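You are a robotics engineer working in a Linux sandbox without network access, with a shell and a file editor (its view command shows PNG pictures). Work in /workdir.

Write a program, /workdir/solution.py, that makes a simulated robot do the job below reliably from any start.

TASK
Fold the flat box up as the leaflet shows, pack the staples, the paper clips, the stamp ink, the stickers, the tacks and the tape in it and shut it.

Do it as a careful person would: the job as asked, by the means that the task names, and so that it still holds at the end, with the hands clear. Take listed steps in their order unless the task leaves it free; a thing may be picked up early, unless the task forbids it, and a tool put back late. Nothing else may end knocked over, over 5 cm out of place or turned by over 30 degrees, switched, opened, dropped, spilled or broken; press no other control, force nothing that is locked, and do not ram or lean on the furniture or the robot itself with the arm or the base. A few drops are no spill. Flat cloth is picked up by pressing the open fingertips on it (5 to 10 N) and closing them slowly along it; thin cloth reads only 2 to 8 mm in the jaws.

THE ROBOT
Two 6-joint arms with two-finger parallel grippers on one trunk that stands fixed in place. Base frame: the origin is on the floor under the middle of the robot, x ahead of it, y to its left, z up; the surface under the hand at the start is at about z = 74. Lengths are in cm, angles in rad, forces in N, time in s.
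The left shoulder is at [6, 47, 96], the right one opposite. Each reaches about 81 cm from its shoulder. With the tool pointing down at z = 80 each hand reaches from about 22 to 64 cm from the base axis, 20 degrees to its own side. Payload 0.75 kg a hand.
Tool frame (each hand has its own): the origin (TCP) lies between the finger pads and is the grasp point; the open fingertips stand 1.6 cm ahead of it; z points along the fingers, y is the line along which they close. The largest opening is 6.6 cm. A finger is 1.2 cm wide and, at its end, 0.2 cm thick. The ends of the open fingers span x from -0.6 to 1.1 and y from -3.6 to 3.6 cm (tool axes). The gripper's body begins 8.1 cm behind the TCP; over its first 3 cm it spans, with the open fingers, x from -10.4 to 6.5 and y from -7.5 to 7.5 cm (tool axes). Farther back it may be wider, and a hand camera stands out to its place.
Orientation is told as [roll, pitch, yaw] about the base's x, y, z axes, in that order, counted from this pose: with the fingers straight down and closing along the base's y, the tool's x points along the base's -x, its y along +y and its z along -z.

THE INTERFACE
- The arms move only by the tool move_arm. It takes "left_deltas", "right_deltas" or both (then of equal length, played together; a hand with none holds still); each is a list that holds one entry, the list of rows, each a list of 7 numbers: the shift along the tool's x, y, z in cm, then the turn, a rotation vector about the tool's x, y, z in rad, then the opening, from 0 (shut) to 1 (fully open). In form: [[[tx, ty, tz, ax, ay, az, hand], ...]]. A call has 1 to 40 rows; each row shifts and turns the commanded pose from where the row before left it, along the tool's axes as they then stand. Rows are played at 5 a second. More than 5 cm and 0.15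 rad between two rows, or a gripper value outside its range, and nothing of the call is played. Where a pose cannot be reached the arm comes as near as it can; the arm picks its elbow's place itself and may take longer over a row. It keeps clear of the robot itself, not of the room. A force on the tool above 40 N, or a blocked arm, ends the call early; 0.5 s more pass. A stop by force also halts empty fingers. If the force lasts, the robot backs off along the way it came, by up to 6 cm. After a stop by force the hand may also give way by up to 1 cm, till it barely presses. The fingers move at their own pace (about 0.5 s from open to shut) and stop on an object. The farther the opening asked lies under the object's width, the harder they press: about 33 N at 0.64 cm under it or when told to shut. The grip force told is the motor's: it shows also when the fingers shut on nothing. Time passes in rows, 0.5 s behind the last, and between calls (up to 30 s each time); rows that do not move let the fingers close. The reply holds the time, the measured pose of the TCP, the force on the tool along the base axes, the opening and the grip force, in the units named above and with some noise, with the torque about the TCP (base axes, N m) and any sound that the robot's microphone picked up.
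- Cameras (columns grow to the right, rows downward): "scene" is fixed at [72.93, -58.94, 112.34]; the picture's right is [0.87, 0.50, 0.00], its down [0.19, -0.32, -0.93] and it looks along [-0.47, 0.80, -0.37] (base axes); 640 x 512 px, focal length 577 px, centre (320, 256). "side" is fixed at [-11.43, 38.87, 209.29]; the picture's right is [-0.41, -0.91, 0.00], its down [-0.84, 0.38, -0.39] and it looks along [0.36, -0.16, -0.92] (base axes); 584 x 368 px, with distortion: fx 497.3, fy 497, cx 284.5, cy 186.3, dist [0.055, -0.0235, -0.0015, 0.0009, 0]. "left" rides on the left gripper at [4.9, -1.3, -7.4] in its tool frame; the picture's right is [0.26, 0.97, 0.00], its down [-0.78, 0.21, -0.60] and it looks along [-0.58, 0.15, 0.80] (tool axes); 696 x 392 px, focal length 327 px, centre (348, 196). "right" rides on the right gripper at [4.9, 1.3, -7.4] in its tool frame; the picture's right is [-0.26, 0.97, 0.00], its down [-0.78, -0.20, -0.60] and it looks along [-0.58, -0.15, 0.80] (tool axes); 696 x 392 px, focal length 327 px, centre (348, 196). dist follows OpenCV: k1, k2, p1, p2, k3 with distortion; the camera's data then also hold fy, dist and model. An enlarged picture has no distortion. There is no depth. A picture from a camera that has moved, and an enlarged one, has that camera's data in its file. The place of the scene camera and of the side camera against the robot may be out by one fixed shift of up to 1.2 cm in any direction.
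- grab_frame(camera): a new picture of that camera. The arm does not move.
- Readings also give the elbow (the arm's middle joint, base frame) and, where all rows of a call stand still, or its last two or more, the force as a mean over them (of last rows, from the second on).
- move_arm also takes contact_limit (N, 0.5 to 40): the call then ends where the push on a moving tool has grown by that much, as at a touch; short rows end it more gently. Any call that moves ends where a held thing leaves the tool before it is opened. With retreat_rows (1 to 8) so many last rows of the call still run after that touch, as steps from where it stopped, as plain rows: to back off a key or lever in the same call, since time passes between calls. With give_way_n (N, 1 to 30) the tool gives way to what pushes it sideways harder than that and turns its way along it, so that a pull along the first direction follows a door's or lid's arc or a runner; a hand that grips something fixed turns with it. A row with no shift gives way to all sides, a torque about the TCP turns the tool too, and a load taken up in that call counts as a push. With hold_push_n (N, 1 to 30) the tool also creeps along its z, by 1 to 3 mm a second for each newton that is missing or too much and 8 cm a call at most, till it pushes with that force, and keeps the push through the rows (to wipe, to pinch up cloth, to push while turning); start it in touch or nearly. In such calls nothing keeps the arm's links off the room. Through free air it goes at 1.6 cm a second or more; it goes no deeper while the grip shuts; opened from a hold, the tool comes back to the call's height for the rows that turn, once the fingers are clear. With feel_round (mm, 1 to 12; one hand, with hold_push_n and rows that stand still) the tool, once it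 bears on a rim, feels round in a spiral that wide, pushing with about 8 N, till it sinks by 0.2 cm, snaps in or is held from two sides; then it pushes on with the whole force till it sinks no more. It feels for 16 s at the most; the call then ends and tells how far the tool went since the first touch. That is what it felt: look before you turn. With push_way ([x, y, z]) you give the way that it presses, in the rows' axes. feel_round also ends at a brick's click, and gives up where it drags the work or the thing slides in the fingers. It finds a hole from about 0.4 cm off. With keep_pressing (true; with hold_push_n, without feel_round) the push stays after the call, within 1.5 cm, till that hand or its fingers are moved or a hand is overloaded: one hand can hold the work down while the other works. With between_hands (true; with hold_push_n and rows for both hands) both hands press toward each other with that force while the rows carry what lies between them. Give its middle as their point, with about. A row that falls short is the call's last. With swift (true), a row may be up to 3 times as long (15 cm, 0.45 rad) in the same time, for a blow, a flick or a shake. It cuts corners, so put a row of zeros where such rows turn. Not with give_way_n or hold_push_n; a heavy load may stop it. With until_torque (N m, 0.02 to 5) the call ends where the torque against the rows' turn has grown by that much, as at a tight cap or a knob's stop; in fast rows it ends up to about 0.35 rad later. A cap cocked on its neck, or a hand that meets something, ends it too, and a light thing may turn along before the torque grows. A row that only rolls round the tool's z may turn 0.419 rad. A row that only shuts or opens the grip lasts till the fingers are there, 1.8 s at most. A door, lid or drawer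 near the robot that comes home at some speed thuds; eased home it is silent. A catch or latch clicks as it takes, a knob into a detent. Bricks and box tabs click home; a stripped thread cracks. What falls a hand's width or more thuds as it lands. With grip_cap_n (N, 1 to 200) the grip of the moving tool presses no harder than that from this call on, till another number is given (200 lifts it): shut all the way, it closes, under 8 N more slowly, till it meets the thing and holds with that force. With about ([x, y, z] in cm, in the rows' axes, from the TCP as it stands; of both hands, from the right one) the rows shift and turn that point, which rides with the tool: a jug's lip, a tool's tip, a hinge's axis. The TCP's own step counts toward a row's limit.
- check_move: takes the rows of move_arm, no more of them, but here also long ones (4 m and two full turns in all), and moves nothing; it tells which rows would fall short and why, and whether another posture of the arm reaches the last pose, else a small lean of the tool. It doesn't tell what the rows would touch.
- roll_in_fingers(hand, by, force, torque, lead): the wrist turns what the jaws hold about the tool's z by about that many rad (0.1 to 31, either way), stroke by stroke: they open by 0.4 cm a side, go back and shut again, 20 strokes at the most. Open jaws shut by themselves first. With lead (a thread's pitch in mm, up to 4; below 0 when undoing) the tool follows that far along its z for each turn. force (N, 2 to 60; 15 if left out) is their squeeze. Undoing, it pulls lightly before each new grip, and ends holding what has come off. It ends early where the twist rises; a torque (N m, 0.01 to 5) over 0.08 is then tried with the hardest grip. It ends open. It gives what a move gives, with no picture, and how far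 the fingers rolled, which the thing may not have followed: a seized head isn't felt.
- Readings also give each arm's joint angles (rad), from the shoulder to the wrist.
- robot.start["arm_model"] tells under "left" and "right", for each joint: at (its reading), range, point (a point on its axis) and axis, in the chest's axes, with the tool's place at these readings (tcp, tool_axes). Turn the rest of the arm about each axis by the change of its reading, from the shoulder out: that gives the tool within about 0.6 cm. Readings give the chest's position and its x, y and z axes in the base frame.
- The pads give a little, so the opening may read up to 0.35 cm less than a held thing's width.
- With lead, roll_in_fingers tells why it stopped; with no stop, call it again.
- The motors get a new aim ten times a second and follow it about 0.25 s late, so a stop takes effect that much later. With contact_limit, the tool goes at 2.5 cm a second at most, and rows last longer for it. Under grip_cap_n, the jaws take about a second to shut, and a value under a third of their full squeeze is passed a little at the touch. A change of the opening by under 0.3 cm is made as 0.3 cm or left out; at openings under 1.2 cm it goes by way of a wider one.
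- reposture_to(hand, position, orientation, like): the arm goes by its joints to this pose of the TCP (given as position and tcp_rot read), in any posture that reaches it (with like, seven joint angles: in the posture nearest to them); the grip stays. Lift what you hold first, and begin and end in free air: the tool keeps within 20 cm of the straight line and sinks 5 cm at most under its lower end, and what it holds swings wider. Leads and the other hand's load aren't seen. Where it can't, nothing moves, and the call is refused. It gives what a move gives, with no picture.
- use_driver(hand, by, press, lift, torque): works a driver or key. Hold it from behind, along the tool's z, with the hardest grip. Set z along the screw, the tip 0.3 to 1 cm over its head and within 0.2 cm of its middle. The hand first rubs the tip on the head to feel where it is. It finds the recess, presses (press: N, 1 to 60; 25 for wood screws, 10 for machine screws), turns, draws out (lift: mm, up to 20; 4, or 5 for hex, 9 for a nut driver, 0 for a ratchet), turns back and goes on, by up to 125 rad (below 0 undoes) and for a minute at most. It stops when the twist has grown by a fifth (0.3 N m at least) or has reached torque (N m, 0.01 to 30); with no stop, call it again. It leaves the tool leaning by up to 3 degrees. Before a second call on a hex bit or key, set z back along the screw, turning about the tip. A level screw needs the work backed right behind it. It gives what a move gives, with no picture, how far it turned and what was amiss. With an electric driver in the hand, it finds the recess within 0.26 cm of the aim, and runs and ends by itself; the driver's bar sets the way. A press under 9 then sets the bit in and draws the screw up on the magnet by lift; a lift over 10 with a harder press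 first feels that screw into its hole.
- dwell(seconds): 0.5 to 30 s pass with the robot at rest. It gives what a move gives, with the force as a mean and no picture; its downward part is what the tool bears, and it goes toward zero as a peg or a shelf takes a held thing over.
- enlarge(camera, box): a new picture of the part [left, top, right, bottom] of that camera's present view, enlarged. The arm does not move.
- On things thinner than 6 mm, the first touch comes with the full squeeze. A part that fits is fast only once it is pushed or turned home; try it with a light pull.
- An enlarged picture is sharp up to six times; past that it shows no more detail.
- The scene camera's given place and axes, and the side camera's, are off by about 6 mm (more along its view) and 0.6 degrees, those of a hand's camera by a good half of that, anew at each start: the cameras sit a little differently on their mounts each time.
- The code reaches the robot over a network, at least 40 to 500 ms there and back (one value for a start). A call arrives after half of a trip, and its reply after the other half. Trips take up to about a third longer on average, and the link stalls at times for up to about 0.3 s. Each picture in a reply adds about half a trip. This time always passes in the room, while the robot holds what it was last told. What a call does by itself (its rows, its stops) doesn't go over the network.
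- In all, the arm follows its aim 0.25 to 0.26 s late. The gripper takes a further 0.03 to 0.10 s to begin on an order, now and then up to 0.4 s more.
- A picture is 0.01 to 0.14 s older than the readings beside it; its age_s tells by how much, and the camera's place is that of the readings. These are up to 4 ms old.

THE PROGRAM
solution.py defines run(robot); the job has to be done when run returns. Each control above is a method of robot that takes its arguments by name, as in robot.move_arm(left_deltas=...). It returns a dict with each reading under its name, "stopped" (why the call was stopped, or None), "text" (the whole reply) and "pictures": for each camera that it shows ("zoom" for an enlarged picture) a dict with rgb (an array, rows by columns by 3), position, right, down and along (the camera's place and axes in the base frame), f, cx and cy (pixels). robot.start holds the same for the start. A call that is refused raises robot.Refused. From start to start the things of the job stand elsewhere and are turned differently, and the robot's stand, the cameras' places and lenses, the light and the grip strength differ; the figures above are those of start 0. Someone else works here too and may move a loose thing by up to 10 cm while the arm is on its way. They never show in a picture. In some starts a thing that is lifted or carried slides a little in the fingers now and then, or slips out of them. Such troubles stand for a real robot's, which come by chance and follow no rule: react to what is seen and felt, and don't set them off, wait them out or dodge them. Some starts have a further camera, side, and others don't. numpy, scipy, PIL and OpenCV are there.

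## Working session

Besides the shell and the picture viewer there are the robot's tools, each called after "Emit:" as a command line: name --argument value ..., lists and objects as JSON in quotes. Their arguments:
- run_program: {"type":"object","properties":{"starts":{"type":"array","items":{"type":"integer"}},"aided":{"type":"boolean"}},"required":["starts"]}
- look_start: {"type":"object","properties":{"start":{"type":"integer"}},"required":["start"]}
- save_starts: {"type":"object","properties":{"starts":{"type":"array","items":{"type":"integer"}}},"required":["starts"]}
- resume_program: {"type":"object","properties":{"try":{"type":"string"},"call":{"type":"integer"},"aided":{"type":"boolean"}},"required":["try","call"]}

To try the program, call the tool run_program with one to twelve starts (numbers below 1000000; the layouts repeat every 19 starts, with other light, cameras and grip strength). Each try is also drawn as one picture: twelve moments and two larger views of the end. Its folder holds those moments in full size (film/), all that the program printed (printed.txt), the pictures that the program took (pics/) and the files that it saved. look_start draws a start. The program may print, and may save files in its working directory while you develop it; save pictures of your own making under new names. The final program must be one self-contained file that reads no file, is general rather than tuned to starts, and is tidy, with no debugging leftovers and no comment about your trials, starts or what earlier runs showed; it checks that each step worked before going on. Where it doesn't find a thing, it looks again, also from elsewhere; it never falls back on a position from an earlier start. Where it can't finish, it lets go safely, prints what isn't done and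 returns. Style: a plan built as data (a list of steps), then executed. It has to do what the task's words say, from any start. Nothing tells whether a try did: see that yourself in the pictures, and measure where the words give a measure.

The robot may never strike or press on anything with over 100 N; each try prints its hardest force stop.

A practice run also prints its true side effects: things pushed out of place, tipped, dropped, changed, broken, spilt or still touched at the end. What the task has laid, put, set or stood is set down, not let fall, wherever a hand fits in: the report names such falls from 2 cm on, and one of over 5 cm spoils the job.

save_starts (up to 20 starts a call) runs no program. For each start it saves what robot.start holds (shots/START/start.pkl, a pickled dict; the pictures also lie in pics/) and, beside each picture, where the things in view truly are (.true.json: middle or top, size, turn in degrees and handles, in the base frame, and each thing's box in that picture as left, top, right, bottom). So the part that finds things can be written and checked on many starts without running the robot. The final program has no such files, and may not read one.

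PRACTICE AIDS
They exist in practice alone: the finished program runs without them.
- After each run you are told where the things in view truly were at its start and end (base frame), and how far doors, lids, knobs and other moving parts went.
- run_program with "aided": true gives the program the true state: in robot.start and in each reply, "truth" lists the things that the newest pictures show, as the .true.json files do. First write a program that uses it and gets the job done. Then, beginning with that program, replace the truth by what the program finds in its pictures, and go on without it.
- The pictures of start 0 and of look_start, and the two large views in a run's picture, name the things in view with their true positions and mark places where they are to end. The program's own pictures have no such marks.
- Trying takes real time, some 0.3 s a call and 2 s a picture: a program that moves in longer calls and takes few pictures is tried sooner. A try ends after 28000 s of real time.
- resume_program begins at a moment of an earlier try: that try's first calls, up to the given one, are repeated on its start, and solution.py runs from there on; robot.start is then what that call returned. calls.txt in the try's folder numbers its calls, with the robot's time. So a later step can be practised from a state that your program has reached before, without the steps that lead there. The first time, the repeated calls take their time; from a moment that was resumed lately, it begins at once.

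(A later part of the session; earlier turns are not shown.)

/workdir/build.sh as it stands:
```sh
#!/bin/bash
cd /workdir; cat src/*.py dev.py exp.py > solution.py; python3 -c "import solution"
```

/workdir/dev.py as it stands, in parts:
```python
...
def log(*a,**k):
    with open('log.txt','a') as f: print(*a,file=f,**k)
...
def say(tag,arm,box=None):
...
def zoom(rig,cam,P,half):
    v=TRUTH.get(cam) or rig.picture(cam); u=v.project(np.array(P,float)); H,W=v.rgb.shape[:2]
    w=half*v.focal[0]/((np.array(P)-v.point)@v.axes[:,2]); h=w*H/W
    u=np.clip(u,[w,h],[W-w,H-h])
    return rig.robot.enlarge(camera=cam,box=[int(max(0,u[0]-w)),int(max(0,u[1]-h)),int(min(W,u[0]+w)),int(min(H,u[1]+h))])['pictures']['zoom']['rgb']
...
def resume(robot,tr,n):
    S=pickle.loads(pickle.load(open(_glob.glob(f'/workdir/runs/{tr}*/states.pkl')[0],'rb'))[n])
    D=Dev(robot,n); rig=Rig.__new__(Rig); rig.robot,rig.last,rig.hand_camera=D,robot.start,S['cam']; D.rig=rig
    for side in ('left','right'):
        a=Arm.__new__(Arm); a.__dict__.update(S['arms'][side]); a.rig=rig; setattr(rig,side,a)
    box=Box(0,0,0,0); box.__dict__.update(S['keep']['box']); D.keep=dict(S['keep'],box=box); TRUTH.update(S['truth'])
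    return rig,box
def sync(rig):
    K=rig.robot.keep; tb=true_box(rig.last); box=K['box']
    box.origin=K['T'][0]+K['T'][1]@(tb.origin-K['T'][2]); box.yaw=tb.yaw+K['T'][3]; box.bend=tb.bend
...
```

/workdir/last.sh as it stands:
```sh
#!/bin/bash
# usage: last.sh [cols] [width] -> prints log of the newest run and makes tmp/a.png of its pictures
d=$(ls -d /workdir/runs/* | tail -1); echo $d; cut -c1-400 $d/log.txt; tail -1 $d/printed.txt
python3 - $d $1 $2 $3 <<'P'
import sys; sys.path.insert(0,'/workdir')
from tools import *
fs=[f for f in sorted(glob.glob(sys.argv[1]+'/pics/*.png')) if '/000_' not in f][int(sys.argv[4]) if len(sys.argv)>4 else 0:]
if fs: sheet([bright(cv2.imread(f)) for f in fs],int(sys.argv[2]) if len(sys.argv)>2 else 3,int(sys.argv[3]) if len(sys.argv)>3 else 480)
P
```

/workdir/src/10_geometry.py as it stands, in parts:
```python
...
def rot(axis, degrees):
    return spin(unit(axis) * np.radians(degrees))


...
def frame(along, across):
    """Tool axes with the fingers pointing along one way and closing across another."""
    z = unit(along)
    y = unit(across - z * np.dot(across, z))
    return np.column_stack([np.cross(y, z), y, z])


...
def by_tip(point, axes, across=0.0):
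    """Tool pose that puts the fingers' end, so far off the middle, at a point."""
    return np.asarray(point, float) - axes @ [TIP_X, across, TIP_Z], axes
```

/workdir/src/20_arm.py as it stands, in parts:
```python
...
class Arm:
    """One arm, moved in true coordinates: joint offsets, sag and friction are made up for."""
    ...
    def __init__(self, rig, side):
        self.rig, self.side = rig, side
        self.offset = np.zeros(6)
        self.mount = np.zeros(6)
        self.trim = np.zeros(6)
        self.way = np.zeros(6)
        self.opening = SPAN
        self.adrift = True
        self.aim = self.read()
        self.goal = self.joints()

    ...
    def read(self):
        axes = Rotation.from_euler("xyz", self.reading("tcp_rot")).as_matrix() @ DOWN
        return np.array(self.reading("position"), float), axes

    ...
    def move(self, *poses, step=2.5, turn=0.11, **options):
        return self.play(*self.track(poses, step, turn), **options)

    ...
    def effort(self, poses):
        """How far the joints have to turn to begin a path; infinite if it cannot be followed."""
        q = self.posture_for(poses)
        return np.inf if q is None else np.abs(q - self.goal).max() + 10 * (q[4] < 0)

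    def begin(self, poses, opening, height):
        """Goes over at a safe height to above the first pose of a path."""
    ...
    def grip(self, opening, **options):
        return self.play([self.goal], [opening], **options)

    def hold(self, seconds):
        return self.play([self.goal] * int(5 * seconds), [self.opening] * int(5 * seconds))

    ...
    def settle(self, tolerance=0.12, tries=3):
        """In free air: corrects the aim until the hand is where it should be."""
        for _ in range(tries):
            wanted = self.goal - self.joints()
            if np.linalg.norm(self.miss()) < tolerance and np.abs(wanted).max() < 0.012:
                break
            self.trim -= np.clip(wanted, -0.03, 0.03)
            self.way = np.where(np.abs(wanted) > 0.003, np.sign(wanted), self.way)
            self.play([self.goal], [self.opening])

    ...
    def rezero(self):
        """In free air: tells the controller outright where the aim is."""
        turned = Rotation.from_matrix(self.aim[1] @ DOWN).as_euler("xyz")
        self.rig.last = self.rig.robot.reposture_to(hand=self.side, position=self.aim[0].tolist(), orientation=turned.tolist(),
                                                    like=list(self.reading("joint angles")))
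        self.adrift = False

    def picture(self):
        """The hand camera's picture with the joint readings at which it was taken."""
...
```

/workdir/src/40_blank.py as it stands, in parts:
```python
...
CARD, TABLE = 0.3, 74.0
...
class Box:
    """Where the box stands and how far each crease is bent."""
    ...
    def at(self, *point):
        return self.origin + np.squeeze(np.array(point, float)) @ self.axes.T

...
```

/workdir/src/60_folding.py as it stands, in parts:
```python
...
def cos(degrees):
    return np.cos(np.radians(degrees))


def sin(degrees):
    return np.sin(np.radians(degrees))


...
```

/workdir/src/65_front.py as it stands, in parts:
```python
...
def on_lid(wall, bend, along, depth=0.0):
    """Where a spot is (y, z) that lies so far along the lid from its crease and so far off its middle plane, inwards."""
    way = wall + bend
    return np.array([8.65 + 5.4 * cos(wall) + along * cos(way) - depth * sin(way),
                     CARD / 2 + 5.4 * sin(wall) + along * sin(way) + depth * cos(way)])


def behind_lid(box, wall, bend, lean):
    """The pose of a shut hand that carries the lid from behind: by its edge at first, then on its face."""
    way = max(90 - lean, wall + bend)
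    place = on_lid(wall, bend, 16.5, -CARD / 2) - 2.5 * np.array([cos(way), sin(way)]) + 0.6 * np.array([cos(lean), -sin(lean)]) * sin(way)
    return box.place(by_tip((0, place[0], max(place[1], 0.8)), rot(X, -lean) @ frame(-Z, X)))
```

```bash
cd /workdir; cat src/60_folding.py src/65_front.py dev.py exp.py
```

```text
# ---------------------------------------------------------------- folding flaps

def rest_after(angle):
    """Where a crease springs back to after it has been bent so far."""
    return 0.59 * angle


def cos(degrees):
    return np.cos(np.radians(degrees))


def sin(degrees):
    return np.sin(np.radians(degrees))


class Flap:
    """A flap that rises from a panel lying on the table, and one place along its crease to work at."""

    def __init__(self, box, crease, out, width):
        self.box, self.width = box, width
        self.hinge, self.out = np.array([*crease, 0.0]), np.array([*out, 0.0])
        self.sense, self.press = 1, 16

    def edge(self, angle, short=0.0):
        """How far out and how high the flap's underside is at its free edge."""
        along, off = self.width - short, CARD / 2
        return np.array([along * cos(angle) + off * sin(angle), off + along * sin(angle) - off * cos(angle)])

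    def hand(self, place, lean, across=0.0, opening=None):
        """The pose with the fingers' end at (out, height), leaning over the parent panel; across > 0 means the inner finger."""
        axes = rot(np.cross(self.out, Z), lean) @ frame(-Z, -self.sense * self.out)
        pose = self.box.place(by_tip(self.hinge + place[0] * self.out + place[1] * Z, axes, self.sense * across))
        return pose if opening is None else (*pose, opening)

    def finger(self, arm, which):
        """How far out and how high the inner (1) or the outer (-1) finger's end is."""
        point, axes = arm.pose()
        end = point + axes @ [TIP_X, which * self.sense * arm.reading("opening") / 2, TIP_Z] - self.box.at(self.hinge)
        return np.array([end @ self.box.axes @ self.out, end[2]])

    def choose_sense(self, arm, lean):
        def effort(sense):
            self.sense = sense
            return arm.effort([self.hand((self.width / 2, 7), 0), self.hand((self.width / 2, 0), -5), self.hand((-1.5, 0), lean, 3)])

        self.sense = min((1, -1), key=effort)

    def straddle(self, arm, angle, doubt):
        """Comes down astride the flap and pins its parent; a raised flap is first drawn in by its edge. Tells where the pin is."""
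        reach, height = self.edge(angle)
        wide = SPAN if angle else min(SPAN, reach + 1.3)
        beside = reach - 0.1 * height if angle else reach + (wide - reach) * 0.4
        if angle:
            arm.move(*[self.hand((reach + doubt + 0.3, z), -2, -SPAN / 2, SPAN) for z in (height + 1, 1.0)], grip_cap_n=200)
            self.hinge -= self.out * doubt
        pin = np.array([beside - wide, CARD])
        arm.move(self.hand(pin + [0, 0.6], -2, wide / 2, wide), step=1.5 if angle else 2.5, grip_cap_n=200)
        arm.settle()
        arm.push = (-Z * self.press, self.sense * wide / 4)
        arm.move(self.hand(pin, -2.3, wide / 2), step=0.3)
        self.press = np.clip(self.press + 0.8 * (26 - arm.reading("contact_force")[2]), 12, 24)
        log(tell('press', arm, self), end=' ')
        return np.array([pin[0], np.clip(self.finger(arm, 1)[1], 0, 0.6)])


def lever(arm, flap, angle, doubt, lean=49):
    """One finger holds the parent panel down while the other levers the flap up by its edge; tells how far, or None."""
    pin = flap.straddle(arm, angle, doubt)
    reach, height = flap.edge(angle)
    least = reach - 1.2
    arm.grip(least, grip_cap_n=8 if angle else 10)
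    gap, reached = arm.reading("opening"), None
    if gap > least + 0.5:
        flap.hinge += flap.out * (flap.finger(arm, -1)[0] - reach + 0.1 * height + 0.1)
        log(tell('shut', arm, flap), end=' ')
        pin[0] = flap.finger(arm, 1)[0]
        arm.push = (-Z * (flap.press + 2) - flap.box.axes @ flap.out * (0 if angle else 7), flap.sense * gap / 2)
        shares = np.r_[0, np.linspace(0, 1, 15)[1:] ** 1.3]
        arm.move(*[flap.hand(pin, share * (lean + 2.5) - 2.5, gap / 2 - 0.3 * share) for share in shares], turn=0.147)
        arm.hold(2.5)
        gap, moved = arm.reading("opening"), flap.finger(arm, 1)[0] - pin[0]
        if not angle:
            flap.hinge += flap.out * moved
        else:
            pin[0] += moved
        if gap > least + 0.3 or angle:
            reached = lean + np.degrees(np.arccos(np.clip((gap + 0.5 + pin[0] * cos(lean)) / flap.width, 0, 0.9)) if angle else np.arcsin(-pin[0] * sin(lean) / flap.width))
        log(tell(f'tilt {reached and round(reached)}', arm, flap))
        arm.push, eased = Arm.push, min(gap + 1.0, SPAN)
        arm.move(flap.hand(pin, lean, gap / 2, gap), flap.hand(pin + [0, 0.3], lean, eased / 2, eased), turn=0.147, grip_cap_n=200)
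    arm.push = Arm.push
    arm.move(flap.hand(pin + [1.0, 2.5], 20 if reached else 0, SPAN / 2, SPAN), turn=0.147, grip_cap_n=200)
    return reached


def fold(arm, flap, angle, doubt, to, hold=6):
    """One finger holds the parent panel down while the other folds a raised flap over and lets it come back; tells how far."""
    pin, height = flap.straddle(arm, angle, doubt), flap.edge(angle)[1]

    def between(a):
        edge, face = flap.edge(a) - pin, flap.edge(a, 1.6) - pin
        early = np.degrees(np.arctan2(edge[1], edge[0]) - np.arcsin(min(height * (1 - (a - angle) / 150) / np.linalg.norm(edge), 1)))
        lean = np.clip(np.degrees(np.arctan2(face[1], face[0])), 0, 50)
        lean = np.clip(early, 0, lean) if a < 115 else lean
        across, up = np.array([cos(lean), sin(lean)]), np.array([-sin(lean), cos(lean)])
        points = np.array([flap.edge(a, short) - pin for short in np.linspace(0, flap.width, 40)])
        points = points[points @ up > -0.05]
        gap = min(np.max(points @ across - 0.1 * points @ up) - 0.2, SPAN)
        return flap.hand(pin, lean, gap / 2, gap), edge @ across

    arc = []
    for a in np.linspace(angle, to, int((to - angle) / 9) + 2)[1:]:
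        pose, room = between(a)
        if room < 0.35:
            break
        arc.append(pose)
        reached = a
    arm.push = (-Z * (flap.press + 3), flap.sense * 2.0)
    arm.move(*arc, turn=0.147, step=1.0)
    log(tell(f'over {reached:.0f}', arm, flap), end=' ')
    arm.hold(hold)
    log(tell('held', arm, flap), end=' ')
    arm.push = (-Z * 12, flap.sense * 2.0)
    arm.move(*[between(a)[0] for a in np.linspace(reached, rest_after(reached) - 8, 6)[1:]], turn=0.147, step=1.0)
    log(tell('back', arm, flap))
    arm.push = Arm.push
    arm.move(flap.hand((flap.edge(rest_after(reached))[0] - 0.8, 3), 5, 0, SPAN), flap.hand((0, 7), 0), turn=0.147)
    return reached


def turn_ear(arm, box, s, t, begin=0, to=154):
    """Pinches an ear of a raised side (s: left -1, right 1; t: front -1, back 1) and turns it in."""
    def pose(angle, sense, side=80):
        tilt = rot(Y, s * (90 - side))
        point = [s * 10.15, 0, CARD / 2] + tilt @ [-s * 4.3 * sin(angle), t * (8.25 + 4.3 * cos(angle)), 3.55]
        return box.place(by_tip(point, tilt @ rot(Z, s * t * angle) @ frame(-Z, sense * X)))

    sense = min((1, -1), key=lambda k: arm.effort([pose(a, k) for a in np.linspace(begin, to, 5)]))
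    path = [pose(a, sense) for a in begin + (to - begin) * np.linspace(0, 1, 29)[1:] ** 0.6]
    start = pose(begin, sense, min(box.bend[f"{'left' if s < 0 else 'right'} side"], 88))
    arm.begin([start, *path], 4.5, box.origin[2] + 10)
    arm.move(start)
    arm.grip(0)
    held = arm.reading("opening") > 0.1
    if held:
        arm.move(*path, turn=0.147)
        arm.hold(3)
        say('ear', arm, box)
        arm.move(*[pose(a, sense) for a in np.linspace(to, 90, 7)[1:]], pose(90, sense, 92), turn=0.147)
    arm.grip(3.0)
    arm.rise(box.origin[2] + 10)
    return held


def slide_box(arm, box, x, y, yaw):
    """Pinches a raised side and slides the box to a new place."""
    def pose(share, s, sense):
        there = Box(*(box.origin + share * (np.array([x, y, box.origin[2]]) - box.origin)), box.yaw + share * (yaw - box.yaw))
        return there.place(by_tip((s * 10.2, 0, 3.4), frame(-Z, sense * X)))

    way = min(((s, sense) for s in (1, -1) for sense in (1, -1) if box.bend["left side" if s < 0 else "right side"] > 60), key=lambda k: arm.effort([pose(0, *k), pose(1, *k)]))
    arm.begin([pose(0, *way), pose(1, *way)], 4.5, box.origin[2] + 10)
    arm.move(pose(0, *way))
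    arm.grip(0)
    held = arm.reading("opening") > 0.1
    if held:
        arm.move(*[pose(share, *way) for share in (0.25, 0.5, 0.75, 1)], step=1.5, turn=0.06)
        box.origin[:2], box.yaw = (x, y), yaw
    arm.grip(3.0)
    arm.rise(box.origin[2] + 10)
    return held


# ---------------------------------------------------------------- the double front wall

def hold_down(arm, box, u, v, across, force=18):
    """Presses the open fingers on the box's floor and leaves them there."""
    def pose(z):
        return box.place(by_tip((u, v, z), frame(-Z, across)))

    arm.begin([pose(CARD)], SPAN, box.origin[2] + 10)
    arm.move(pose(CARD + 0.7))
    arm.push = (-Z * force, 0.0)
    arm.move(pose(CARD), step=0.3)
    arm.push = Arm.push


def on_inner_wall(wall, bend, radius):
    """How far out and how high a spot on the inner wall's outer face is."""
    top, way = wall + bend / 2, wall + bend
    return np.array([5.4 * cos(wall) + 0.6 * cos(top) + radius * cos(way) + CARD / 2 * sin(way),
                     CARD / 2 + 5.4 * sin(wall) + 0.6 * sin(top) + radius * sin(way) - CARD / 2 * cos(way)])


def roll_path(box, u, lean):
    """The poses in which a leaning hand scoops up the front wall and rolls the inner wall over the ears."""
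    wall = Flap(box, (u, -8.65), (0, -1), 5.4)
    wall.sense = -1
    edge = on_inner_wall(0, 20, 5.15)[0]
    path = [wall.hand(place, -lean, 0, 0) for place in ((edge + 1.5, 2.0), (edge + 1.2, 0.45), (edge - 0.5, 0.45))]
    for state in ((12, 38, 4.0), (30, 48, 3.8), (50, 58, 3.6), (68, 68, 3.5), (80, 80, 3.4), (83, 100, 3.2), (84, 120, 3.0), (85, 135, 2.8)):
        place = on_inner_wall(*state)
        gap = (0.9 - place[0]) / cos(lean) if state[0] > 75 else max(0.0, min(state[0] - 30, 40) / 10)
        path.append(wall.hand(place, -lean, gap / 2, gap))
    return path


# ---------------------------------------------------------------- the lid

def on_lid(wall, bend, along, depth=0.0):
    """Where a spot is (y, z) that lies so far along the lid from its crease and so far off its middle plane, inwards."""
    way = wall + bend
    return np.array([8.65 + 5.4 * cos(wall) + along * cos(way) - depth * sin(way),
                     CARD / 2 + 5.4 * sin(wall) + along * sin(way) + depth * cos(way)])


def behind_lid(box, wall, bend, lean):
    """The pose of a shut hand that carries the lid from behind: by its edge at first, then on its face."""
    way = max(90 - lean, wall + bend)
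    place = on_lid(wall, bend, 16.5, -CARD / 2) - 2.5 * np.array([cos(way), sin(way)]) + 0.6 * np.array([cos(lean), -sin(lean)]) * sin(way)
    return box.place(by_tip((0, place[0], max(place[1], 0.8)), rot(X, -lean) @ frame(-Z, X)))
# ---- dev helpers
import pickle, time
np.set_printoptions(precision=2,suppress=True,linewidth=220)
def log(*a,**k):
    with open('log.txt','a') as f: print(*a,file=f,**k)
TRUTH={}; LAST={}
SHORT={'front wall':'FW','wall top':'WT','inner wall':'IW','back wall':'BW','lid':'LID','lid flap':'FLAP','left side':'LS','right side':'RS','left front ear':'LFE','right front ear':'RFE','left back ear':'LBE','right back ear':'RBE','left lid wing':'LW','right lid wing':'RW'}
def truth(r):
    for t in r.get('truth') or []: TRUTH[t['name']]=t
    return {t['name']:t for t in r.get('truth') or []}
def true_box(r):
    truth(r); t=TRUTH['flat box']; yaw=t['yaw']
    ps=[(t2['pivot'],PANELS[n[9:]][1]) for n,t2 in truth(r).items() if n[9:] in ('front wall','back wall','left side','right side') ]
    if ps and abs(t['tilt'])<2:
        ys=[]
        for P,p in ps:
            d=np.array(P[:2])-t['centre'][:2]; ys.append((np.degrees(np.arctan2(d[1],d[0])-np.arctan2(p[1],p[0]))-yaw+180)%360-180)
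        yaw+=np.clip(np.mean(ys),-0.5,0.5)
    b=Box(t['centre'][0],t['centre'][1],74.0,yaw)
    for n,t2 in TRUTH.items():
        if isinstance(t2,dict) and 'now' in t2: b.bend[n[9:]]=t2['now']
    return b
def say(tag,arm,box=None):
    r=arm.rig.last; T=truth(r); p,R=arm.pose(); tip=p+R@[TIP_X,0,TIP_Z]
    if box is not None: tip=box.axes.T@(tip-box.origin)
    b=T.get('flat box'); extra=[l for l in r['text'].split('\n') if not l.startswith(('t:','left_','right_','chest','stops so far','left joints','right joints'))]
    D=arm.rig.robot; n=''
    if isinstance(D,Dev): D.mark(); n=f'#{D.n} '
    log(f"{n}{tag} t={r['t']:.0f} {arm.side[0]} tip={tip} miss={np.round(arm.miss(),1)} F={np.round(arm.reading('contact_force')).astype(int)} o={arm.reading('opening'):.2f}/{arm.reading('grip_force'):.0f}",
        b and f"box={b['centre'][0]},{b['centre'][1]},{b['yaw']:.0f},{b['tilt']:.0f}",' '.join(f"{SHORT[n[9:]]}={t['now']:.0f}" for n,t in T.items() if 'now' in t and abs(t['now']-LAST.get(n,0))>0.9),*['>>'+e[:150] for e in extra])
    for n,t in T.items():
        if 'now' in t and abs(t['now']-LAST.get(n,0))>0.9: LAST[n]=t['now']
def zoom(rig,cam,P,half):
    v=TRUTH.get(cam) or rig.picture(cam); u=v.project(np.array(P,float)); H,W=v.rgb.shape[:2]
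    w=half*v.focal[0]/((np.array(P)-v.point)@v.axes[:,2]); h=w*H/W
    u=np.clip(u,[w,h],[W-w,H-h])
    return rig.robot.enlarge(camera=cam,box=[int(max(0,u[0]-w)),int(max(0,u[1]-h)),int(min(W,u[0]+w)),int(min(H,u[1]+h))])['pictures']['zoom']['rgb']
def save_state(rig,name='state.pkl',**more):
    pickle.dump(dict(arms={a.side:{k:v for k,v in a.__dict__.items() if k!='rig'} for a in (rig.left,rig.right)},cam=rig.hand_camera,**more),open(name,'wb'))
def load_state(robot,path):
    S=pickle.load(open('/workdir/runs/'+path,'rb'))
    rig=Rig.__new__(Rig); rig.robot,rig.last,rig.hand_camera=robot,robot.start,S['cam']
    for side in ('left','right'):
        a=Arm.__new__(Arm); a.__dict__.update(S['arms'][side]); a.rig=rig; setattr(rig,side,a)
    box=Box(0,0,0,0); box.__dict__.update(S['box'])
    return rig,box,S
import copy, glob as _glob
class Dev:
    """Counts calls and keeps the program's state after each, for resuming."""
    def __init__(s,robot,n=0): s.__dict__.update(r=robot,n=n,keep={},states={},rig=None)
    def __getattr__(s,k):
        f=getattr(s.r,k)
        if k in ('start','Refused'): return f
        def g(**a):
            s.n+=1
            r=f(**a)
            if r.get('stopped'): log(f'   ## {s.n}: STOP',r['stopped'])
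            for l in r.get('text','').split('\n'):
                if any(w in l.lower() for w in ('heard','out of reach','stopped')): log(f'   ## {s.n}:',l[:200])
            if k=='move_arm' and s.rig is not None and not r['stopped']:
                for arm in (s.rig.left,s.rig.right):
                    if arm.side+'_deltas' in a:
                        q=np.delete(np.array(r[arm.side+'_joint angles']),2)
                        with open('strain.txt','a') as fh: print(HANDED[arm.side],int(arm.adrift),*q,*nearest_posture(arm.side,*arm.aim,q),*r[arm.side+'_contact_force'],*r[arm.side+'_torque'],file=fh)
            return r
        return g
    def snap(s): pass
    def mark(s):
        rig=s.rig
        s.states[s.n]=pickle.dumps(dict(arms={a.side:{k:v for k,v in a.__dict__.items() if k!='rig'} for a in (rig.left,rig.right)},cam=rig.hand_camera,
            keep={k:(v.__dict__ if isinstance(v,Box) else v) for k,v in s.keep.items()},truth={k:v for k,v in TRUTH.items() if isinstance(v,dict)}))
        pickle.dump(s.states,open('states.pkl','wb'))
def resume(robot,tr,n):
    S=pickle.loads(pickle.load(open(_glob.glob(f'/workdir/runs/{tr}*/states.pkl')[0],'rb'))[n])
    D=Dev(robot,n); rig=Rig.__new__(Rig); rig.robot,rig.last,rig.hand_camera=D,robot.start,S['cam']; D.rig=rig
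    for side in ('left','right'):
        a=Arm.__new__(Arm); a.__dict__.update(S['arms'][side]); a.rig=rig; setattr(rig,side,a)
    box=Box(0,0,0,0); box.__dict__.update(S['keep']['box']); D.keep=dict(S['keep'],box=box); TRUTH.update(S['truth'])
    return rig,box
def sync(rig):
    K=rig.robot.keep; tb=true_box(rig.last); box=K['box']
    box.origin=K['T'][0]+K['T'][1]@(tb.origin-K['T'][2]); box.yaw=tb.yaw+K['T'][3]; box.bend=tb.bend
def tie(rig,box):
    tb=true_box(rig.last); rig.robot.keep.update(box=box,T=(box.origin.copy(),rot(Z,box.yaw-tb.yaw),tb.origin.copy(),box.yaw-tb.yaw))
def prologue(robot):
    D=Dev(robot); rig=Rig(D); D.rig=rig; L,R=rig.left,rig.right
    box=true_box(robot.start); tb=true_box(robot.start)
    park(R); M=[]
    for arm in (L,R):
        for q in lookouts(arm,box,6):
            arm.swing(q,SPAN)
            if arm.adrift: arm.rezero()
            v=arm.picture(); m=lock_on_blank(v,box); M.append((arm,v,m))
            e=calibrate(rig,box,M)
        park(arm)
    for arm in (L,R): log(round(e,2),np.degrees(arm.offset),arm.mount[:3],np.degrees(arm.mount[3:]),box.origin,round(box.yaw,1))
    pickle.dump([(a.side,v.joints,m) for a,v,m in M],open('matches.pkl','wb'))
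    log('true',tb.origin,tb.yaw)
    tie(rig,box); say('== calibrated',L,box)
    return rig,box
def tell(tag,arm,flap):
    E=[flap.finger(arm,w) for w in (1,-1)]; T=truth(arm.rig.last); t=T.get('flat box '+flap.name); b=T.get('flat box')
    tilt=np.degrees(np.arctan2(*(E[1]-E[0])[::-1])); h=''
    if b:
        K=arm.rig.robot.keep; o=K['T'][0]+K['T'][1]@(np.r_[b['centre'][:2],74]-K['T'][2])
        h=f" h={(o+flap.box.axes@flap.hinge0-flap.box.at(flap.hinge))@flap.box.axes@flap.out:.1f}"
    return f"| {tag} in={E[0][0]:.1f},{E[0][1]:.2f} o={arm.reading('opening'):.2f} t={tilt:.0f} F={arm.reading('contact_force')[2]:.0f} g={arm.reading('grip_force'):.0f} a={t and round(t['now'])}{h}"+(' STOP' if arm.adrift else '')
FLAPS={'left side':((-10.15,0),(-1,0),5.35),'right side':((10.15,0),(1,0),5.35),'inner wall':((0,-14.65),(0,-1),5.15),'lid flap':((0,30.45),(0,1),4.5),'left lid wing':((-9.7,23),(-1,0),4.55),'right lid wing':((9.7,23),(1,0),4.55)}
def flap_of(box,name):
    f=Flap(box,*FLAPS[name]); f.name=name; f.hinge0=f.hinge.copy(); return f
def raise_flap(rig,box,name,enough,to=154):
    L=rig.left; f=flap_of(box,name); f.choose_sense(L,49); sense,press=f.sense,16
    L.begin([f.hand((f.width/2,7),0),f.hand((f.width/2,0),-5),f.hand((-1.5,0),49,3)],SPAN,box.origin[2]+8)
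    for k in range(6):
        a=box.bend[name]; f=flap_of(box,name); f.sense,f.press=sense,press
        if a>=enough: break
        if a<30: lever(L,f,a if a>12 else 0,0.4)
        else: fold(L,f,a,0.4,to)
        press=f.press; sync(rig)
    L.move(f.hand((f.width/2,7),0),turn=0.147); say('== '+name,L,box); sync(rig)
def handzoom(arm,P,half):
    rig=arm.rig
    if 'hv'+arm.side not in TRUTH: TRUTH['hv'+arm.side]=arm.picture()
    p,R=arm.camera(arm.joints()-arm.offset); v=TRUTH['hv'+arm.side]
    u=v.project(np.array(P),(p,R)); H,W=v.rgb.shape[:2]; w=half*v.focal[0]/((P-p)@R[:,2]); h=w*H/W
    u=np.clip(u,[w,h],[W-w,H-h])
    rig.robot.enlarge(camera=arm.side,box=[int(max(0,u[0]-w)),int(max(0,u[1]-h)),int(min(W,u[0]+w)),int(min(H,u[1]+h))])
def lidsay(tag,arm,box):
    say(tag,arm,box)
def run(robot):
    rig,box=resume(robot,'077',371); L,R=rig.left,rig.right; sync(rig)
    f=flap_of(box,'lid flap')
    first=behind_lid(box,8,0,40); log(first[1][:,0]); out=(first[0]+box.axes@[0,3.5,0.3],first[1])
    A=[behind_lid(box,*s) for s in ((8,0,40),(18,2,40),(30,6,35),(43,12,25),(56,20,15),(70,30,5))]
    B=[behind_lid(box,*s) for s in ((80,40,0),(88,50,0),(90,62,0),(90,72,0),(90,80,0),(90,86,0),(90,90,0))]
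    L.begin([out,*A,*B],0,box.origin[2]+14); L.move(out); say('behind',L,box)
    for p in A: L.move(p); say('A',L,box)
    zoom(rig,'scene',box.at(0,6,10),25)
    R.grip(3.5); p,ax=forward('right',R.goal); R.move((p-7*ax[:,2],ax)); park(R); say('== right off',R,box)
    for p in B: L.move(p); say('B',L,box)
    zoom(rig,'scene',box.at(0,0,4),18)
```

```bash
cd /workdir; ./last.sh 2 640; ls runs/078_start11 runs/078_start11/film; cat tools.py model.py; ls shots/0 shots/0/pics
```

```text
/workdir/runs/078_start11
[ 0.11  0.76 -0.64]
#373 behind t=800 l tip=[ 0.12 32.91  1.11] miss=[ 0.2  0.3 -0. ] F=[-2 -1  1] o=0.00/26 box=38.1,18.2,-8,0 LS=90 FLAP=91 IW=100 WT=80 LID=-2 FW=90 LBE=86 LW=95
#374 A t=801 l tip=[ 0.29 29.88  0.95] miss=[0.4 0.7 0.1] F=[ 3  4 -1] o=0.00/26 box=38.1,18.2,-8,0 
#375 A t=802 l tip=[ 0.29 28.54  5.08] miss=[ 0.3  0.4 -0. ] F=[ 2  2 -1] o=0.00/26 box=38.1,18.2,-9,0 LID=1
#376 A t=803 l tip=[ 0.08 25.96  9.99] miss=[ 0.1  0.2 -0.1] F=[ 3  1 -1] o=0.00/26 box=38.1,18.2,-9,0 LID=5
#377 A t=805 l tip=[ 0.05 21.78 14.82] miss=[0.1 0.2 0. ] F=[ 1  1 -2] o=0.00/26 box=38.1,18.2,-9,0 LID=11 LBE=87
#378 A t=806 l tip=[-0.09 16.02 18.09] miss=[-0.1  0.3  0.1] F=[ 0  1 -1] o=0.00/26 box=38.1,18.2,-9,0 RW=100
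#379 A t=808 l tip=[-0.07  8.92 18.72] miss=[-0.   0.1 -0.3] F=[-2  2  0] o=0.00/26 box=38.1,18.2,-8,0 
#385 == right off t=816 r tip=[ -0.7  -54.42  24.43] miss=[0.1 0.2 0.1] F=[2 0 0] o=3.48/0 box=36.9,9.2,-8,0 LID=4 BW=64 RBE=88 LBE=88
#386 B t=818 l tip=[-0.12  3.46 17.55] miss=[-0.1  0.2 -0.1] F=[0 3 0] o=0.00/26 box=36.9,9.2,-8,0 LID=7 BW=80 RBE=89
#387 B t=819 l tip=[ 0.05 -0.72 14.94] miss=[ 0.1  0.3 -0.1] F=[-2  2  2] o=0.00/26 box=36.9,9.2,-8,0 LID=11 BW=90 RBE=90 LBE=90 RS=89
#388 B t=820 l tip=[ 0.23 -2.71 12.17] miss=[ 0.3  0.6 -0.1] F=[-1  6  2] o=0.00/25 box=36.6,9.1,-5,16 
#389 B t=821 l tip=[ 0.31 -3.83  9.99] miss=[ 0.4  0.5 -0. ] F=[-1  5  1] o=0.00/26 box=35.8,6.8,-5,7 LID=13
#390 B t=822 l tip=[ 0.41 -4.4   8.24] miss=[0.5 0.5 0.1] F=[-1  5  2] o=0.00/26 box=35.6,5.6,-7,1 LID=18 FLAP=93
#391 B t=823 l tip=[ 0.63 -4.58  7.73] miss=[0.7 0.6 1. ] F=[-2  7 18] o=0.00/26 box=35.6,5.3,-8,0 LID=20 FLAP=95
#392 B t=824 l tip=[ 0.82 -4.61  7.79] miss=[0.9 0.6 2.1] F=[-6 10 32] o=0.00/26 box=35.6,5.3,-8,0 RBE=93 LBE=93 FLAP=98
runs/078_start11:
calls.txt
film
film.png
log.txt
pics
printed.txt
solution.py
states.pkl
strain.txt

runs/078_start11/film:
00_740s.png
01_740s.png
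02_779s.png
03_779s.png
04_779s.png
05_808s.png
06_808s.png
07_825s.png
08_825s.png
09_825s.png
10_825s.png
11_825s.png
import json, cv2, numpy as np, glob, sys, os
sys.path.insert(0,'/workdir')
def load(path):
    p=json.load(open(path[:-4]+'.json'))
    for k in ('position','right','down','along'): p[k]=np.array(p[k],float)
    p['rgb']=cv2.imread(path)[:,:,::-1].copy(); return p
def bright(im,g=0.7):
    im=im.astype(float); im=im/np.percentile(im,99.5); return (np.clip(im,0,1)**g*255).astype('uint8')
def sheet(ims,cols,w,out='/workdir/tmp/a.png'):
    ims=[cv2.resize(i,(w,int(w*i.shape[0]/i.shape[1])),interpolation=cv2.INTER_AREA if w<i.shape[1] else cv2.INTER_CUBIC) for i in ims]
    while len(ims)%cols: ims.append(np.zeros_like(ims[-1]))
    rows=[]
    for i in range(0,len(ims),cols):
        h=max(j.shape[0] for j in ims[i:i+cols])
        rows.append(np.hstack([cv2.copyMakeBorder(j,0,h-j.shape[0],0,0,0) for j in ims[i:i+cols]]))
    cv2.imwrite(out,np.vstack(rows))
def mirror(half): return half+[(-u,v) for u,v in half[::-1]]
PANELS={
 'base':(None,None,None,mirror([(10.15,-8.65),(10.15,8.65)])),
 'front wall':('base',(0,-8.65),(-1,0),mirror([(10.3,-14.05),(10.3,-8.65)])),
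 'wall top':('front wall',(0,-14.05),(-1,0),mirror([(9.9,-14.65),(9.9,-14.05)])),
 'inner wall':('wall top',(0,-14.65),(-1,0),mirror([(3.8,-19.8),(4.0,-20.1),(7.2,-20.1),(7.4,-19.8),(9.6,-19.8),(9.9,-14.65)])),
 'back wall':('base',(0,8.65),(1,0),mirror([(10.2,8.65),(10.2,14.05)])),
 'lid':('back wall',(0,14.05),(1,0),mirror([(9.8,14.05),(9.8,30.45)])),
 'lid flap':('lid',(0,30.45),(1,0),mirror([(9.25,30.45),(8.1,34.95)])),
}
for n,s in (('left',-1),('right',1)):
    PANELS[n+' side']=('base',(s*10.15,0),(0,-s),[(s*u,v) for u,v in [(10.15,-8.4),(15.5,-8.4),(15.5,8.4),(10.15,8.4)]][::s])
    for e,t in (('front',-1),('back',1)):
        PANELS[f'{n} {e} ear']=(n+' side',(0,t*8.25),(t,0),[(s*u,t*v) for u,v in [(10.45,8.4),(15.3,8.4),(15.3,12.4),(14.35,14.36),(10.45,14.36)]][::s*t])
    PANELS[n+' lid wing']=('lid',(s*9.7,0),(0,-s),[(s*u,v) for u,v in [(9.8,14.7),(10.6,14.9),(11.6,15.5),(12.5,16.5),(13.5,18),(14.25,19.65),(14.25,28),(9.8,29.75)]][::s])
def panel_frames(ang):
    T={'base':(np.eye(3),np.zeros(3))}
    for n,(par,piv,ax,_) in PANELS.items():
        if par is None: continue
        R=rot(ax+(0,),ang.get(n,0.)); p=np.array(piv+(0.,)); Rp,tp=T[par]
        T[n]=(Rp@R,tp+Rp@(p-R@p))
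    return T
shots/0:
pics
start.pkl

shots/0/pics:
000_left.json
000_left.png
000_left.true.json
000_right.json
000_right.png
000_right.true.json
000_scene.json
000_scene.png
000_scene.true.json
000_side.json
000_side.png
000_side.true.json
```

View /workdir/start0/pics/000_scene.png

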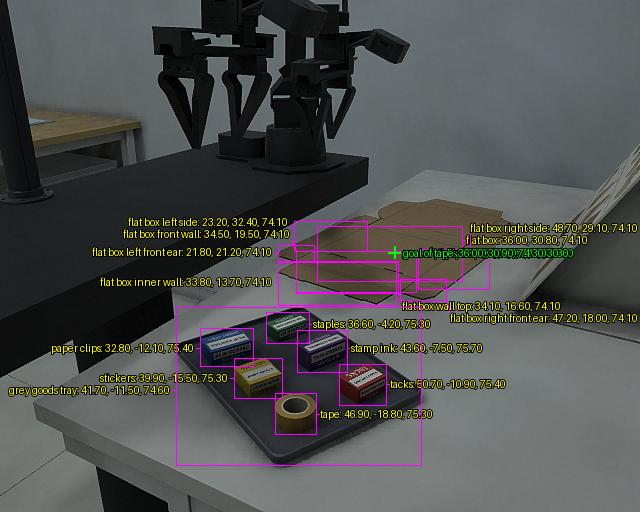

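View /workdir/tmp/a.png

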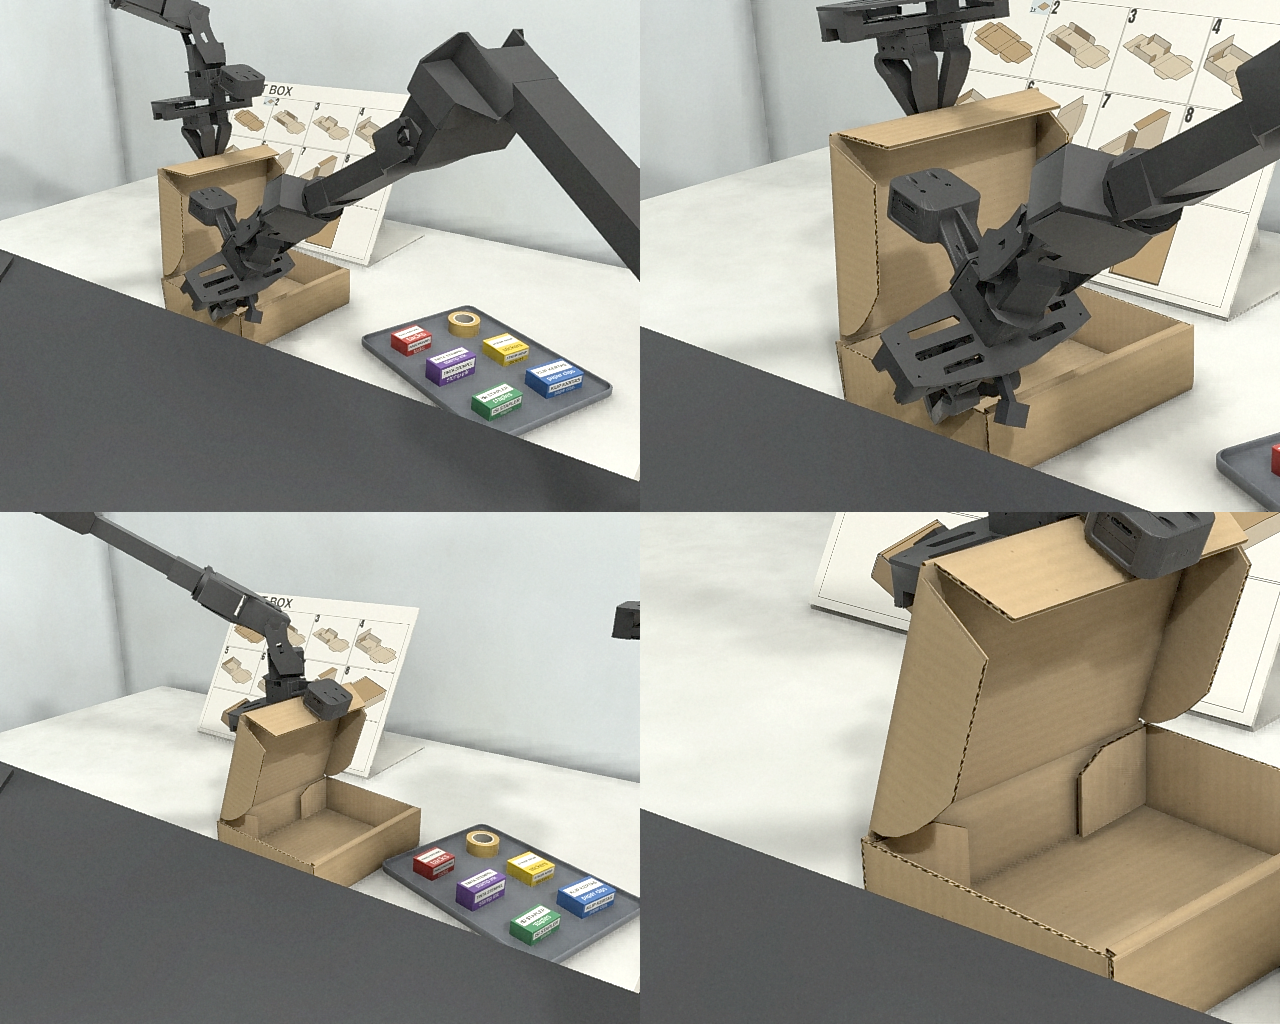

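```bash
cd /workdir; cat runs/078_start11/printed.txt | tail -20; tail -5 runs/078_start11/calls.txt; cat shots/0/pics/000_scene.true.json | head -c 3500
```

```text
390 822.2 s move_arm
391 823.2 s move_arm
392 824.3 s move_arm
393 824.6 s grab_frame
394 825.0 s enlarge
{"time_s": 0.0, "things": [{"name": "flat box", "centre": [36.0, 30.8, 74.1], "size": [20.3, 17.3, 0.3], "yaw": -7.0, "tilt": 0, "foot_top_z": [74.0, 74.3], "box": [317, 226, 462, 281]}, {"name": "staples", "centre": [36.6, -4.2, 75.3], "size": [5.0, 2.8, 1.8], "yaw": -112.0, "tilt": 0, "foot_top_z": [74.4, 76.2], "box": [266, 312, 309, 343]}, {"name": "flat box inside", "top": [36.0, 30.9, 74.3], "size": [17.6, 13.6], "yaw": -7.0}, {"name": "paper clips", "centre": [32.8, -12.1, 75.4], "size": [5.4, 3.6, 2.0], "yaw": -119.0, "tilt": 0, "foot_top_z": [74.4, 76.4], "box": [200, 328, 253, 366]}, {"name": "stamp ink", "centre": [43.6, -7.5, 75.7], "size": [5.6, 2.6, 2.6], "yaw": -113.0, "tilt": 0, "foot_top_z": [74.4, 77.0], "box": [297, 330, 347, 372]}, {"name": "stickers", "centre": [39.9, -15.5, 75.3], "size": [4.0, 4.0, 1.8], "yaw": -117.0, "tilt": 0, "foot_top_z": [74.4, 76.2], "box": [234, 358, 282, 398]}, {"name": "tacks", "centre": [50.7, -10.9, 75.4], "size": [4.2, 3.2, 2.0], "yaw": -110.0, "tilt": 0, "foot_top_z": [74.4, 76.4], "box": [339, 364, 386, 405]}, {"name": "tape", "centre": [46.9, -18.8, 75.3], "size": [4.2, 4.0, 1.8], "yaw": -118.0, "tilt": 0, "foot_top_z": [74.4, 76.2], "box": [275, 393, 316, 434]}, {"name": "flat box inner wall", "centre": [33.8, 13.7, 74.1], "handles": [[33.5, 11.9, 74.1]], "moves": "turns", "axis": [-0.99, 0.13, 0.0], "pivot": [34.1, 16.3, 74.1], "now": -0.0, "shut_open": [90.0, 0.0], "box": [278, 262, 396, 305]}, {"name": "flat box wall top", "centre": [34.1, 16.6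, 74.1], "moves": "turns", "axis": [-0.99, 0.13, 0.0], "pivot": [34.2, 16.9, 74.1], "now": -0.0, "shut_open": [90.0, 0.0], "box": [296, 261, 398, 293]}, {"name": "flat box front wall", "centre": [34.5, 19.5, 74.1], "moves": "turns", "axis": [-0.99, 0.13, 0.0], "pivot": [34.9, 22.2, 74.1], "now": -0.0, "shut_open": [90.0, 0.0], "box": [296, 251, 416, 292]}, {"name": "flat box left front ear", "centre": [21.8, 21.2, 74.1], "handles": [[22.6, 18.9, 74.1]], "moves": "turns", "axis": [-0.99, 0.13, 0.0], "pivot": [22.1, 24.2, 74.1], "now": -0.0, "shut_open": [90.0, 0.0], "box": [278, 245, 314, 261]}, {"name": "flat box right front ear", "centre": [47.2, 18.0, 74.1], "handles": [[46.5, 15.8, 74.1]], "moves": "turns", "axis": [-0.99, 0.13, 0.0], "pivot": [47.7, 20.9, 74.1], "now": -0.0, "shut_open": [90.0, 0.0], "box": [400, 279, 446, 300]}, {"name": "grey goods tray", "centre": [41.7, -11.5, 74.6], "size": [19.0, 25.0, 1.2], "yaw": -115.0, "tilt": 0, "foot_top_z": [74.0, 75.2], "box": [176, 307, 421, 465]}, {"name": "flat box left side", "centre": [23.2, 32.4, 74.1], "moves": "turns", "axis": [0.13, 0.99, 0.0], "pivot": [25.9, 32.1, 74.1], "now": 0.0, "shut_open": [90.0, 0.0], "box": [294, 221, 367, 251]}, {"name": "flat box right side", "centre": [48.7, 29.1, 74.1], "moves": "turns", "axis": [-0.13, -0.99, 0.0], "pivot": [46.0, 29.5, 74.1], "now": 0.0, "shut_open": [90.0, 0.0], "box": [418, 249, 489, 289]}]}
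```

```bash
cd /workdir; python3 - <<'E'
import re
p='src/20_arm.py'; s=open(p).read()
s=s.replace("""        self.trim = np.zeros(6)
        self.way""","""        self.trim = self.sure_trim = np.zeros(6)
        self.way""")
s=s.replace("""            self.trim -= np.clip(wanted, -0.03, 0.03)
""","""            self.trim = self.trim - np.clip(wanted, -0.03, 0.03)
            self.sure_trim = self.sure_trim if self.adrift else self.trim
""")
s=s.replace("""        self.adrift = False

    def picture""","""        self.adrift, self.trim = False, self.sure_trim

    def picture""")
open(p,'w').write(s)
p='dev.py'; s=open(p).read()
s=s.replace("a=Arm.__new__(Arm); a.__dict__.update(S['arms'][side]); a.rig=rig; setattr(rig,side,a)\n    box=Box(0,0,0,0); box.__dict__.update(S['keep']","a=Arm.__new__(Arm); a.__dict__.update(S['arms'][side]); a.rig=rig; setattr(rig,side,a); a.__dict__.setdefault('sure_trim',a.trim)\n    box=Box(0,0,0,0); box.__dict__.update(S['keep']")
open(p,'w').write(s)
p='src/65_front.py'; s=open(p).read()
s=s[:s.index('def behind_lid')]+'''def behind_lid(box, wall, bend, lean, u=0.0, sense=-1, short=2.5):
    """The pose of a shut hand that carries the lid from behind: by its edge at first, then on its face."""
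    way = max(90 - lean, wall + bend)
    place = on_lid(wall, bend, 16.5, -CARD / 2) - short * np.array([cos(way), sin(way)]) + 0.6 * np.array([cos(lean), -sin(lean)]) * sin(way)
    return box.place(by_tip((u, place[0], max(place[1], 0.8)), rot(X, -lean) @ frame(-Z, sense * X)))


def on_wing(box, s, lift, sense):
    """The pose that pinches a wing's far end while the lid is lifted so far."""
    tilt, hinge = rot(X, lift), np.array([0, 8.65, CARD / 2])
    inward = rot(Y, -s * 7)
    point = hinge + tilt @ ([s * 9.7, 25.0 - 8.65, 0] + inward @ [0, 0, 2.4])
    return box.place(by_tip(point, tilt @ inward @ rot(X, -20) @ frame(-Z, sense * X)))


def on_side(box, s, back=0.0):
    """The pose that pinches a side near the front, leaning out of the lid's way."""
    axes = rot(X, 45) @ frame(-Z, X)
    return box.place(by_tip(np.array([s * 10.2, -3.0, 3.8]) - back * axes[:, 2], axes))
'''
open(p,'w').write(s)
E
cat > exp.py <<'E'
def run(robot):
    rig,box=resume(robot,'077',359); L,R=rig.left,rig.right; sync(rig); log(box.origin,box.yaw,box.bend)
    log(on_side(box,-1)[1][:,0])
    R.begin([on_side(box,-1,7),on_side(box,-1)],3.5,box.origin[2]+14); R.move(on_side(box,-1,7),on_side(box,-1)); R.grip(0); say('== held',R,box)
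    for sense in (1,-1): log(sense,L.effort([on_wing(box,-1,a,sense) for a in (0,30,70)]),L.effort([on_wing(box,1,a,sense) for a in (0,30,70)]),L.effort([behind_lid(box,*s,4,sense) for s in ((8,0,40),(43,12,25),(80,40,0),(90,90,0))]))
    s=1
    sense=min((1,-1),key=lambda k:L.effort([on_wing(box,s,a,k) for a in (0,30,70)]))
    path=[on_wing(box,s,a,sense) for a in range(0,71,10)]
    top=(path[0][0]-5*path[0][1][:,2],path[0][1])
    L.begin([top,*path],3.5,box.origin[2]+12); L.move(top,path[0]); L.grip(0); say('wing',L,box)
    L.move(*path); say('up',L,box); zoom(rig,'scene',box.at(0,6,10),25); L.hold(4); say('held',L,box)
    L.move(*path[::-1][1:5]); say('down',L,box); L.grip(3.5); p,ax=path[3]; L.move((p-6*ax[:,2],ax)); say('== off',L,box)
    zoom(rig,'scene',box.at(0,10,5),25)
E
./build.sh
```

```text
(no output)
```

Emit:
resume_program --try "077_start11" --call 359 --aided true

```text
start 11: the program ran to its end; ended at 796 s after 16 calls; force stops 0; side effects: flat box left side is still touched; flat box roll is still touched; picture: runs/079_start11/film.png
truly, at the start (base frame, cm): flat box middle [42.7, 23.6, 74.1], turned -3.0 degrees; staples middle [33.3, -20.1, 75.3], turned -22.0 degrees; flat box inside top [42.7, 23.8, 74.3], turned -3.0 degrees; paper clips middle [41.3, -23.9, 75.4], turned -29.0 degrees; stamp ink middle [36.6, -13.1, 75.7], turned -23.0 degrees; stickers middle [44.6, -16.8, 75.3], turned -27.0 degrees; tacks middle [39.9, -6.0, 75.4], turned -20.0 degrees; tape middle [47.9, -9.7, 75.3], turned -28.0 degrees; grey goods tray middle [40.6, -14.9, 74.6], turned -25.0 degrees; flat box left front ear middle [29.3, 13.0, 74.1], turned to -0.0 degrees (shut 90.0, open 0.0); flat box inner wall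 middle [41.8, 6.4, 74.1], turned to -0.0 degrees (shut 90.0, open 0.0); flat box wall top middle [41.9, 9.3, 74.1], turned to -0.0 degrees (shut 90.0, open 0.0); flat box front wall middle [42.1, 12.3, 74.1], turned to -0.0 degrees (shut 90.0, open 0.0); flat box left side middle [29.9, 24.3, 74.1], turned to 0.0 degrees (shut 90.0, open 0.0); flat box right front ear middle [54.9, 11.7, 74.1], turned to -0.0 degrees (shut 90.0, open 0.0); flat box left back ear middle [30.5, 35.5, 74.1], turned to 0.0 degrees (shut 90.0, open 0.0)
truly, at the end (base frame, cm): flat box middle [38.2, 18.1, 74.2], turned -8.0 degrees; staples middle [33.3, -20.1, 75.3], turned -22.0 degrees; flat box inside top [38.2, 18.3, 74.3], turned -8.0 degrees; paper clips middle [41.3, -23.9, 75.4], turned -29.0 degrees; stamp ink middle [36.6, -13.1, 75.7], turned -23.0 degrees; stickers middle [44.6, -16.8, 75.3], turned -27.0 degrees; tacks middle [39.9, -6.0, 75.4], turned -20.0 degrees; tape middle [47.9, -9.7, 75.3], turned -28.0 degrees; flat box left side middle [28.1, 19.6, 76.8], turned to 90.4 degrees (shut 90.0, open 0.0); flat box left front ear middle [29.9, 10.9, 76.8], turned to 89.6 degrees (shut 90.0, open 0.0); flat box right lid wing middle [50.4, 36.9, 81.8], turned to 96.9 degrees (shut 90.0, open 0.0); flat box wall top middle [37.0, 9.8, 79.5], turned to 80.7 degrees (shut 90.0, open 0.0); flat box inner wall middle [37.0, 10.2, 77.0], turned to 98.4 degrees (shut 90.0, open 0.0); flat box front wall middle [36.9, 9.5, 76.8], turned to 89.5 degrees (shut 90.0, open 0.0); flat box lid flap middle [42.0, 44.8, 84.9], turned to 102.6 degrees (shut 90.0, open 0.0); flat box left back ear middle [32.3, 27.6, 76.8], turned to 86.0 degrees (shut 90.0, open 0.0)
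truly, parts that move: flat box left front ear turns from 90 (shut) to 0 (open) degrees: -0 at the start, -0 to 89.6 on the way, 89.6 at the end; flat box inner wall turns from 90 (shut) to 0 (open) degrees: -0 at the start, -0 to 99.5 on the way, 98.4 at the end; flat box wall top turns from 90 (shut) to 0 (open) degrees: -0 at the start, -0 to 80.7 on the way, 80.7 at the end; flat box front wall turns from 90 (shut) to 0 (open) degrees: -0 at the start, -0 to 89.6 on the way, 89.5 at the end; flat box left side turns from 90 (shut) to 0 (open) degrees: 0 at the start, 0 to 90.4 on the way, 90.4 at the end; flat box right front ear turns from 90 (shut) to 0 (open) degrees: -0 at the start, -0 to -0 on the way, -0 at the end; flat box left back ear turns from 90 (shut) to 0 (open) degrees: 0 at the start, 0 to 88 on the way, 86 at the end; flat box lid flap turns from 90 (shut) to 0 (open) degrees: 102.8 at the start, 102.6 to 102.8 on the way, 102.6 at the end
```

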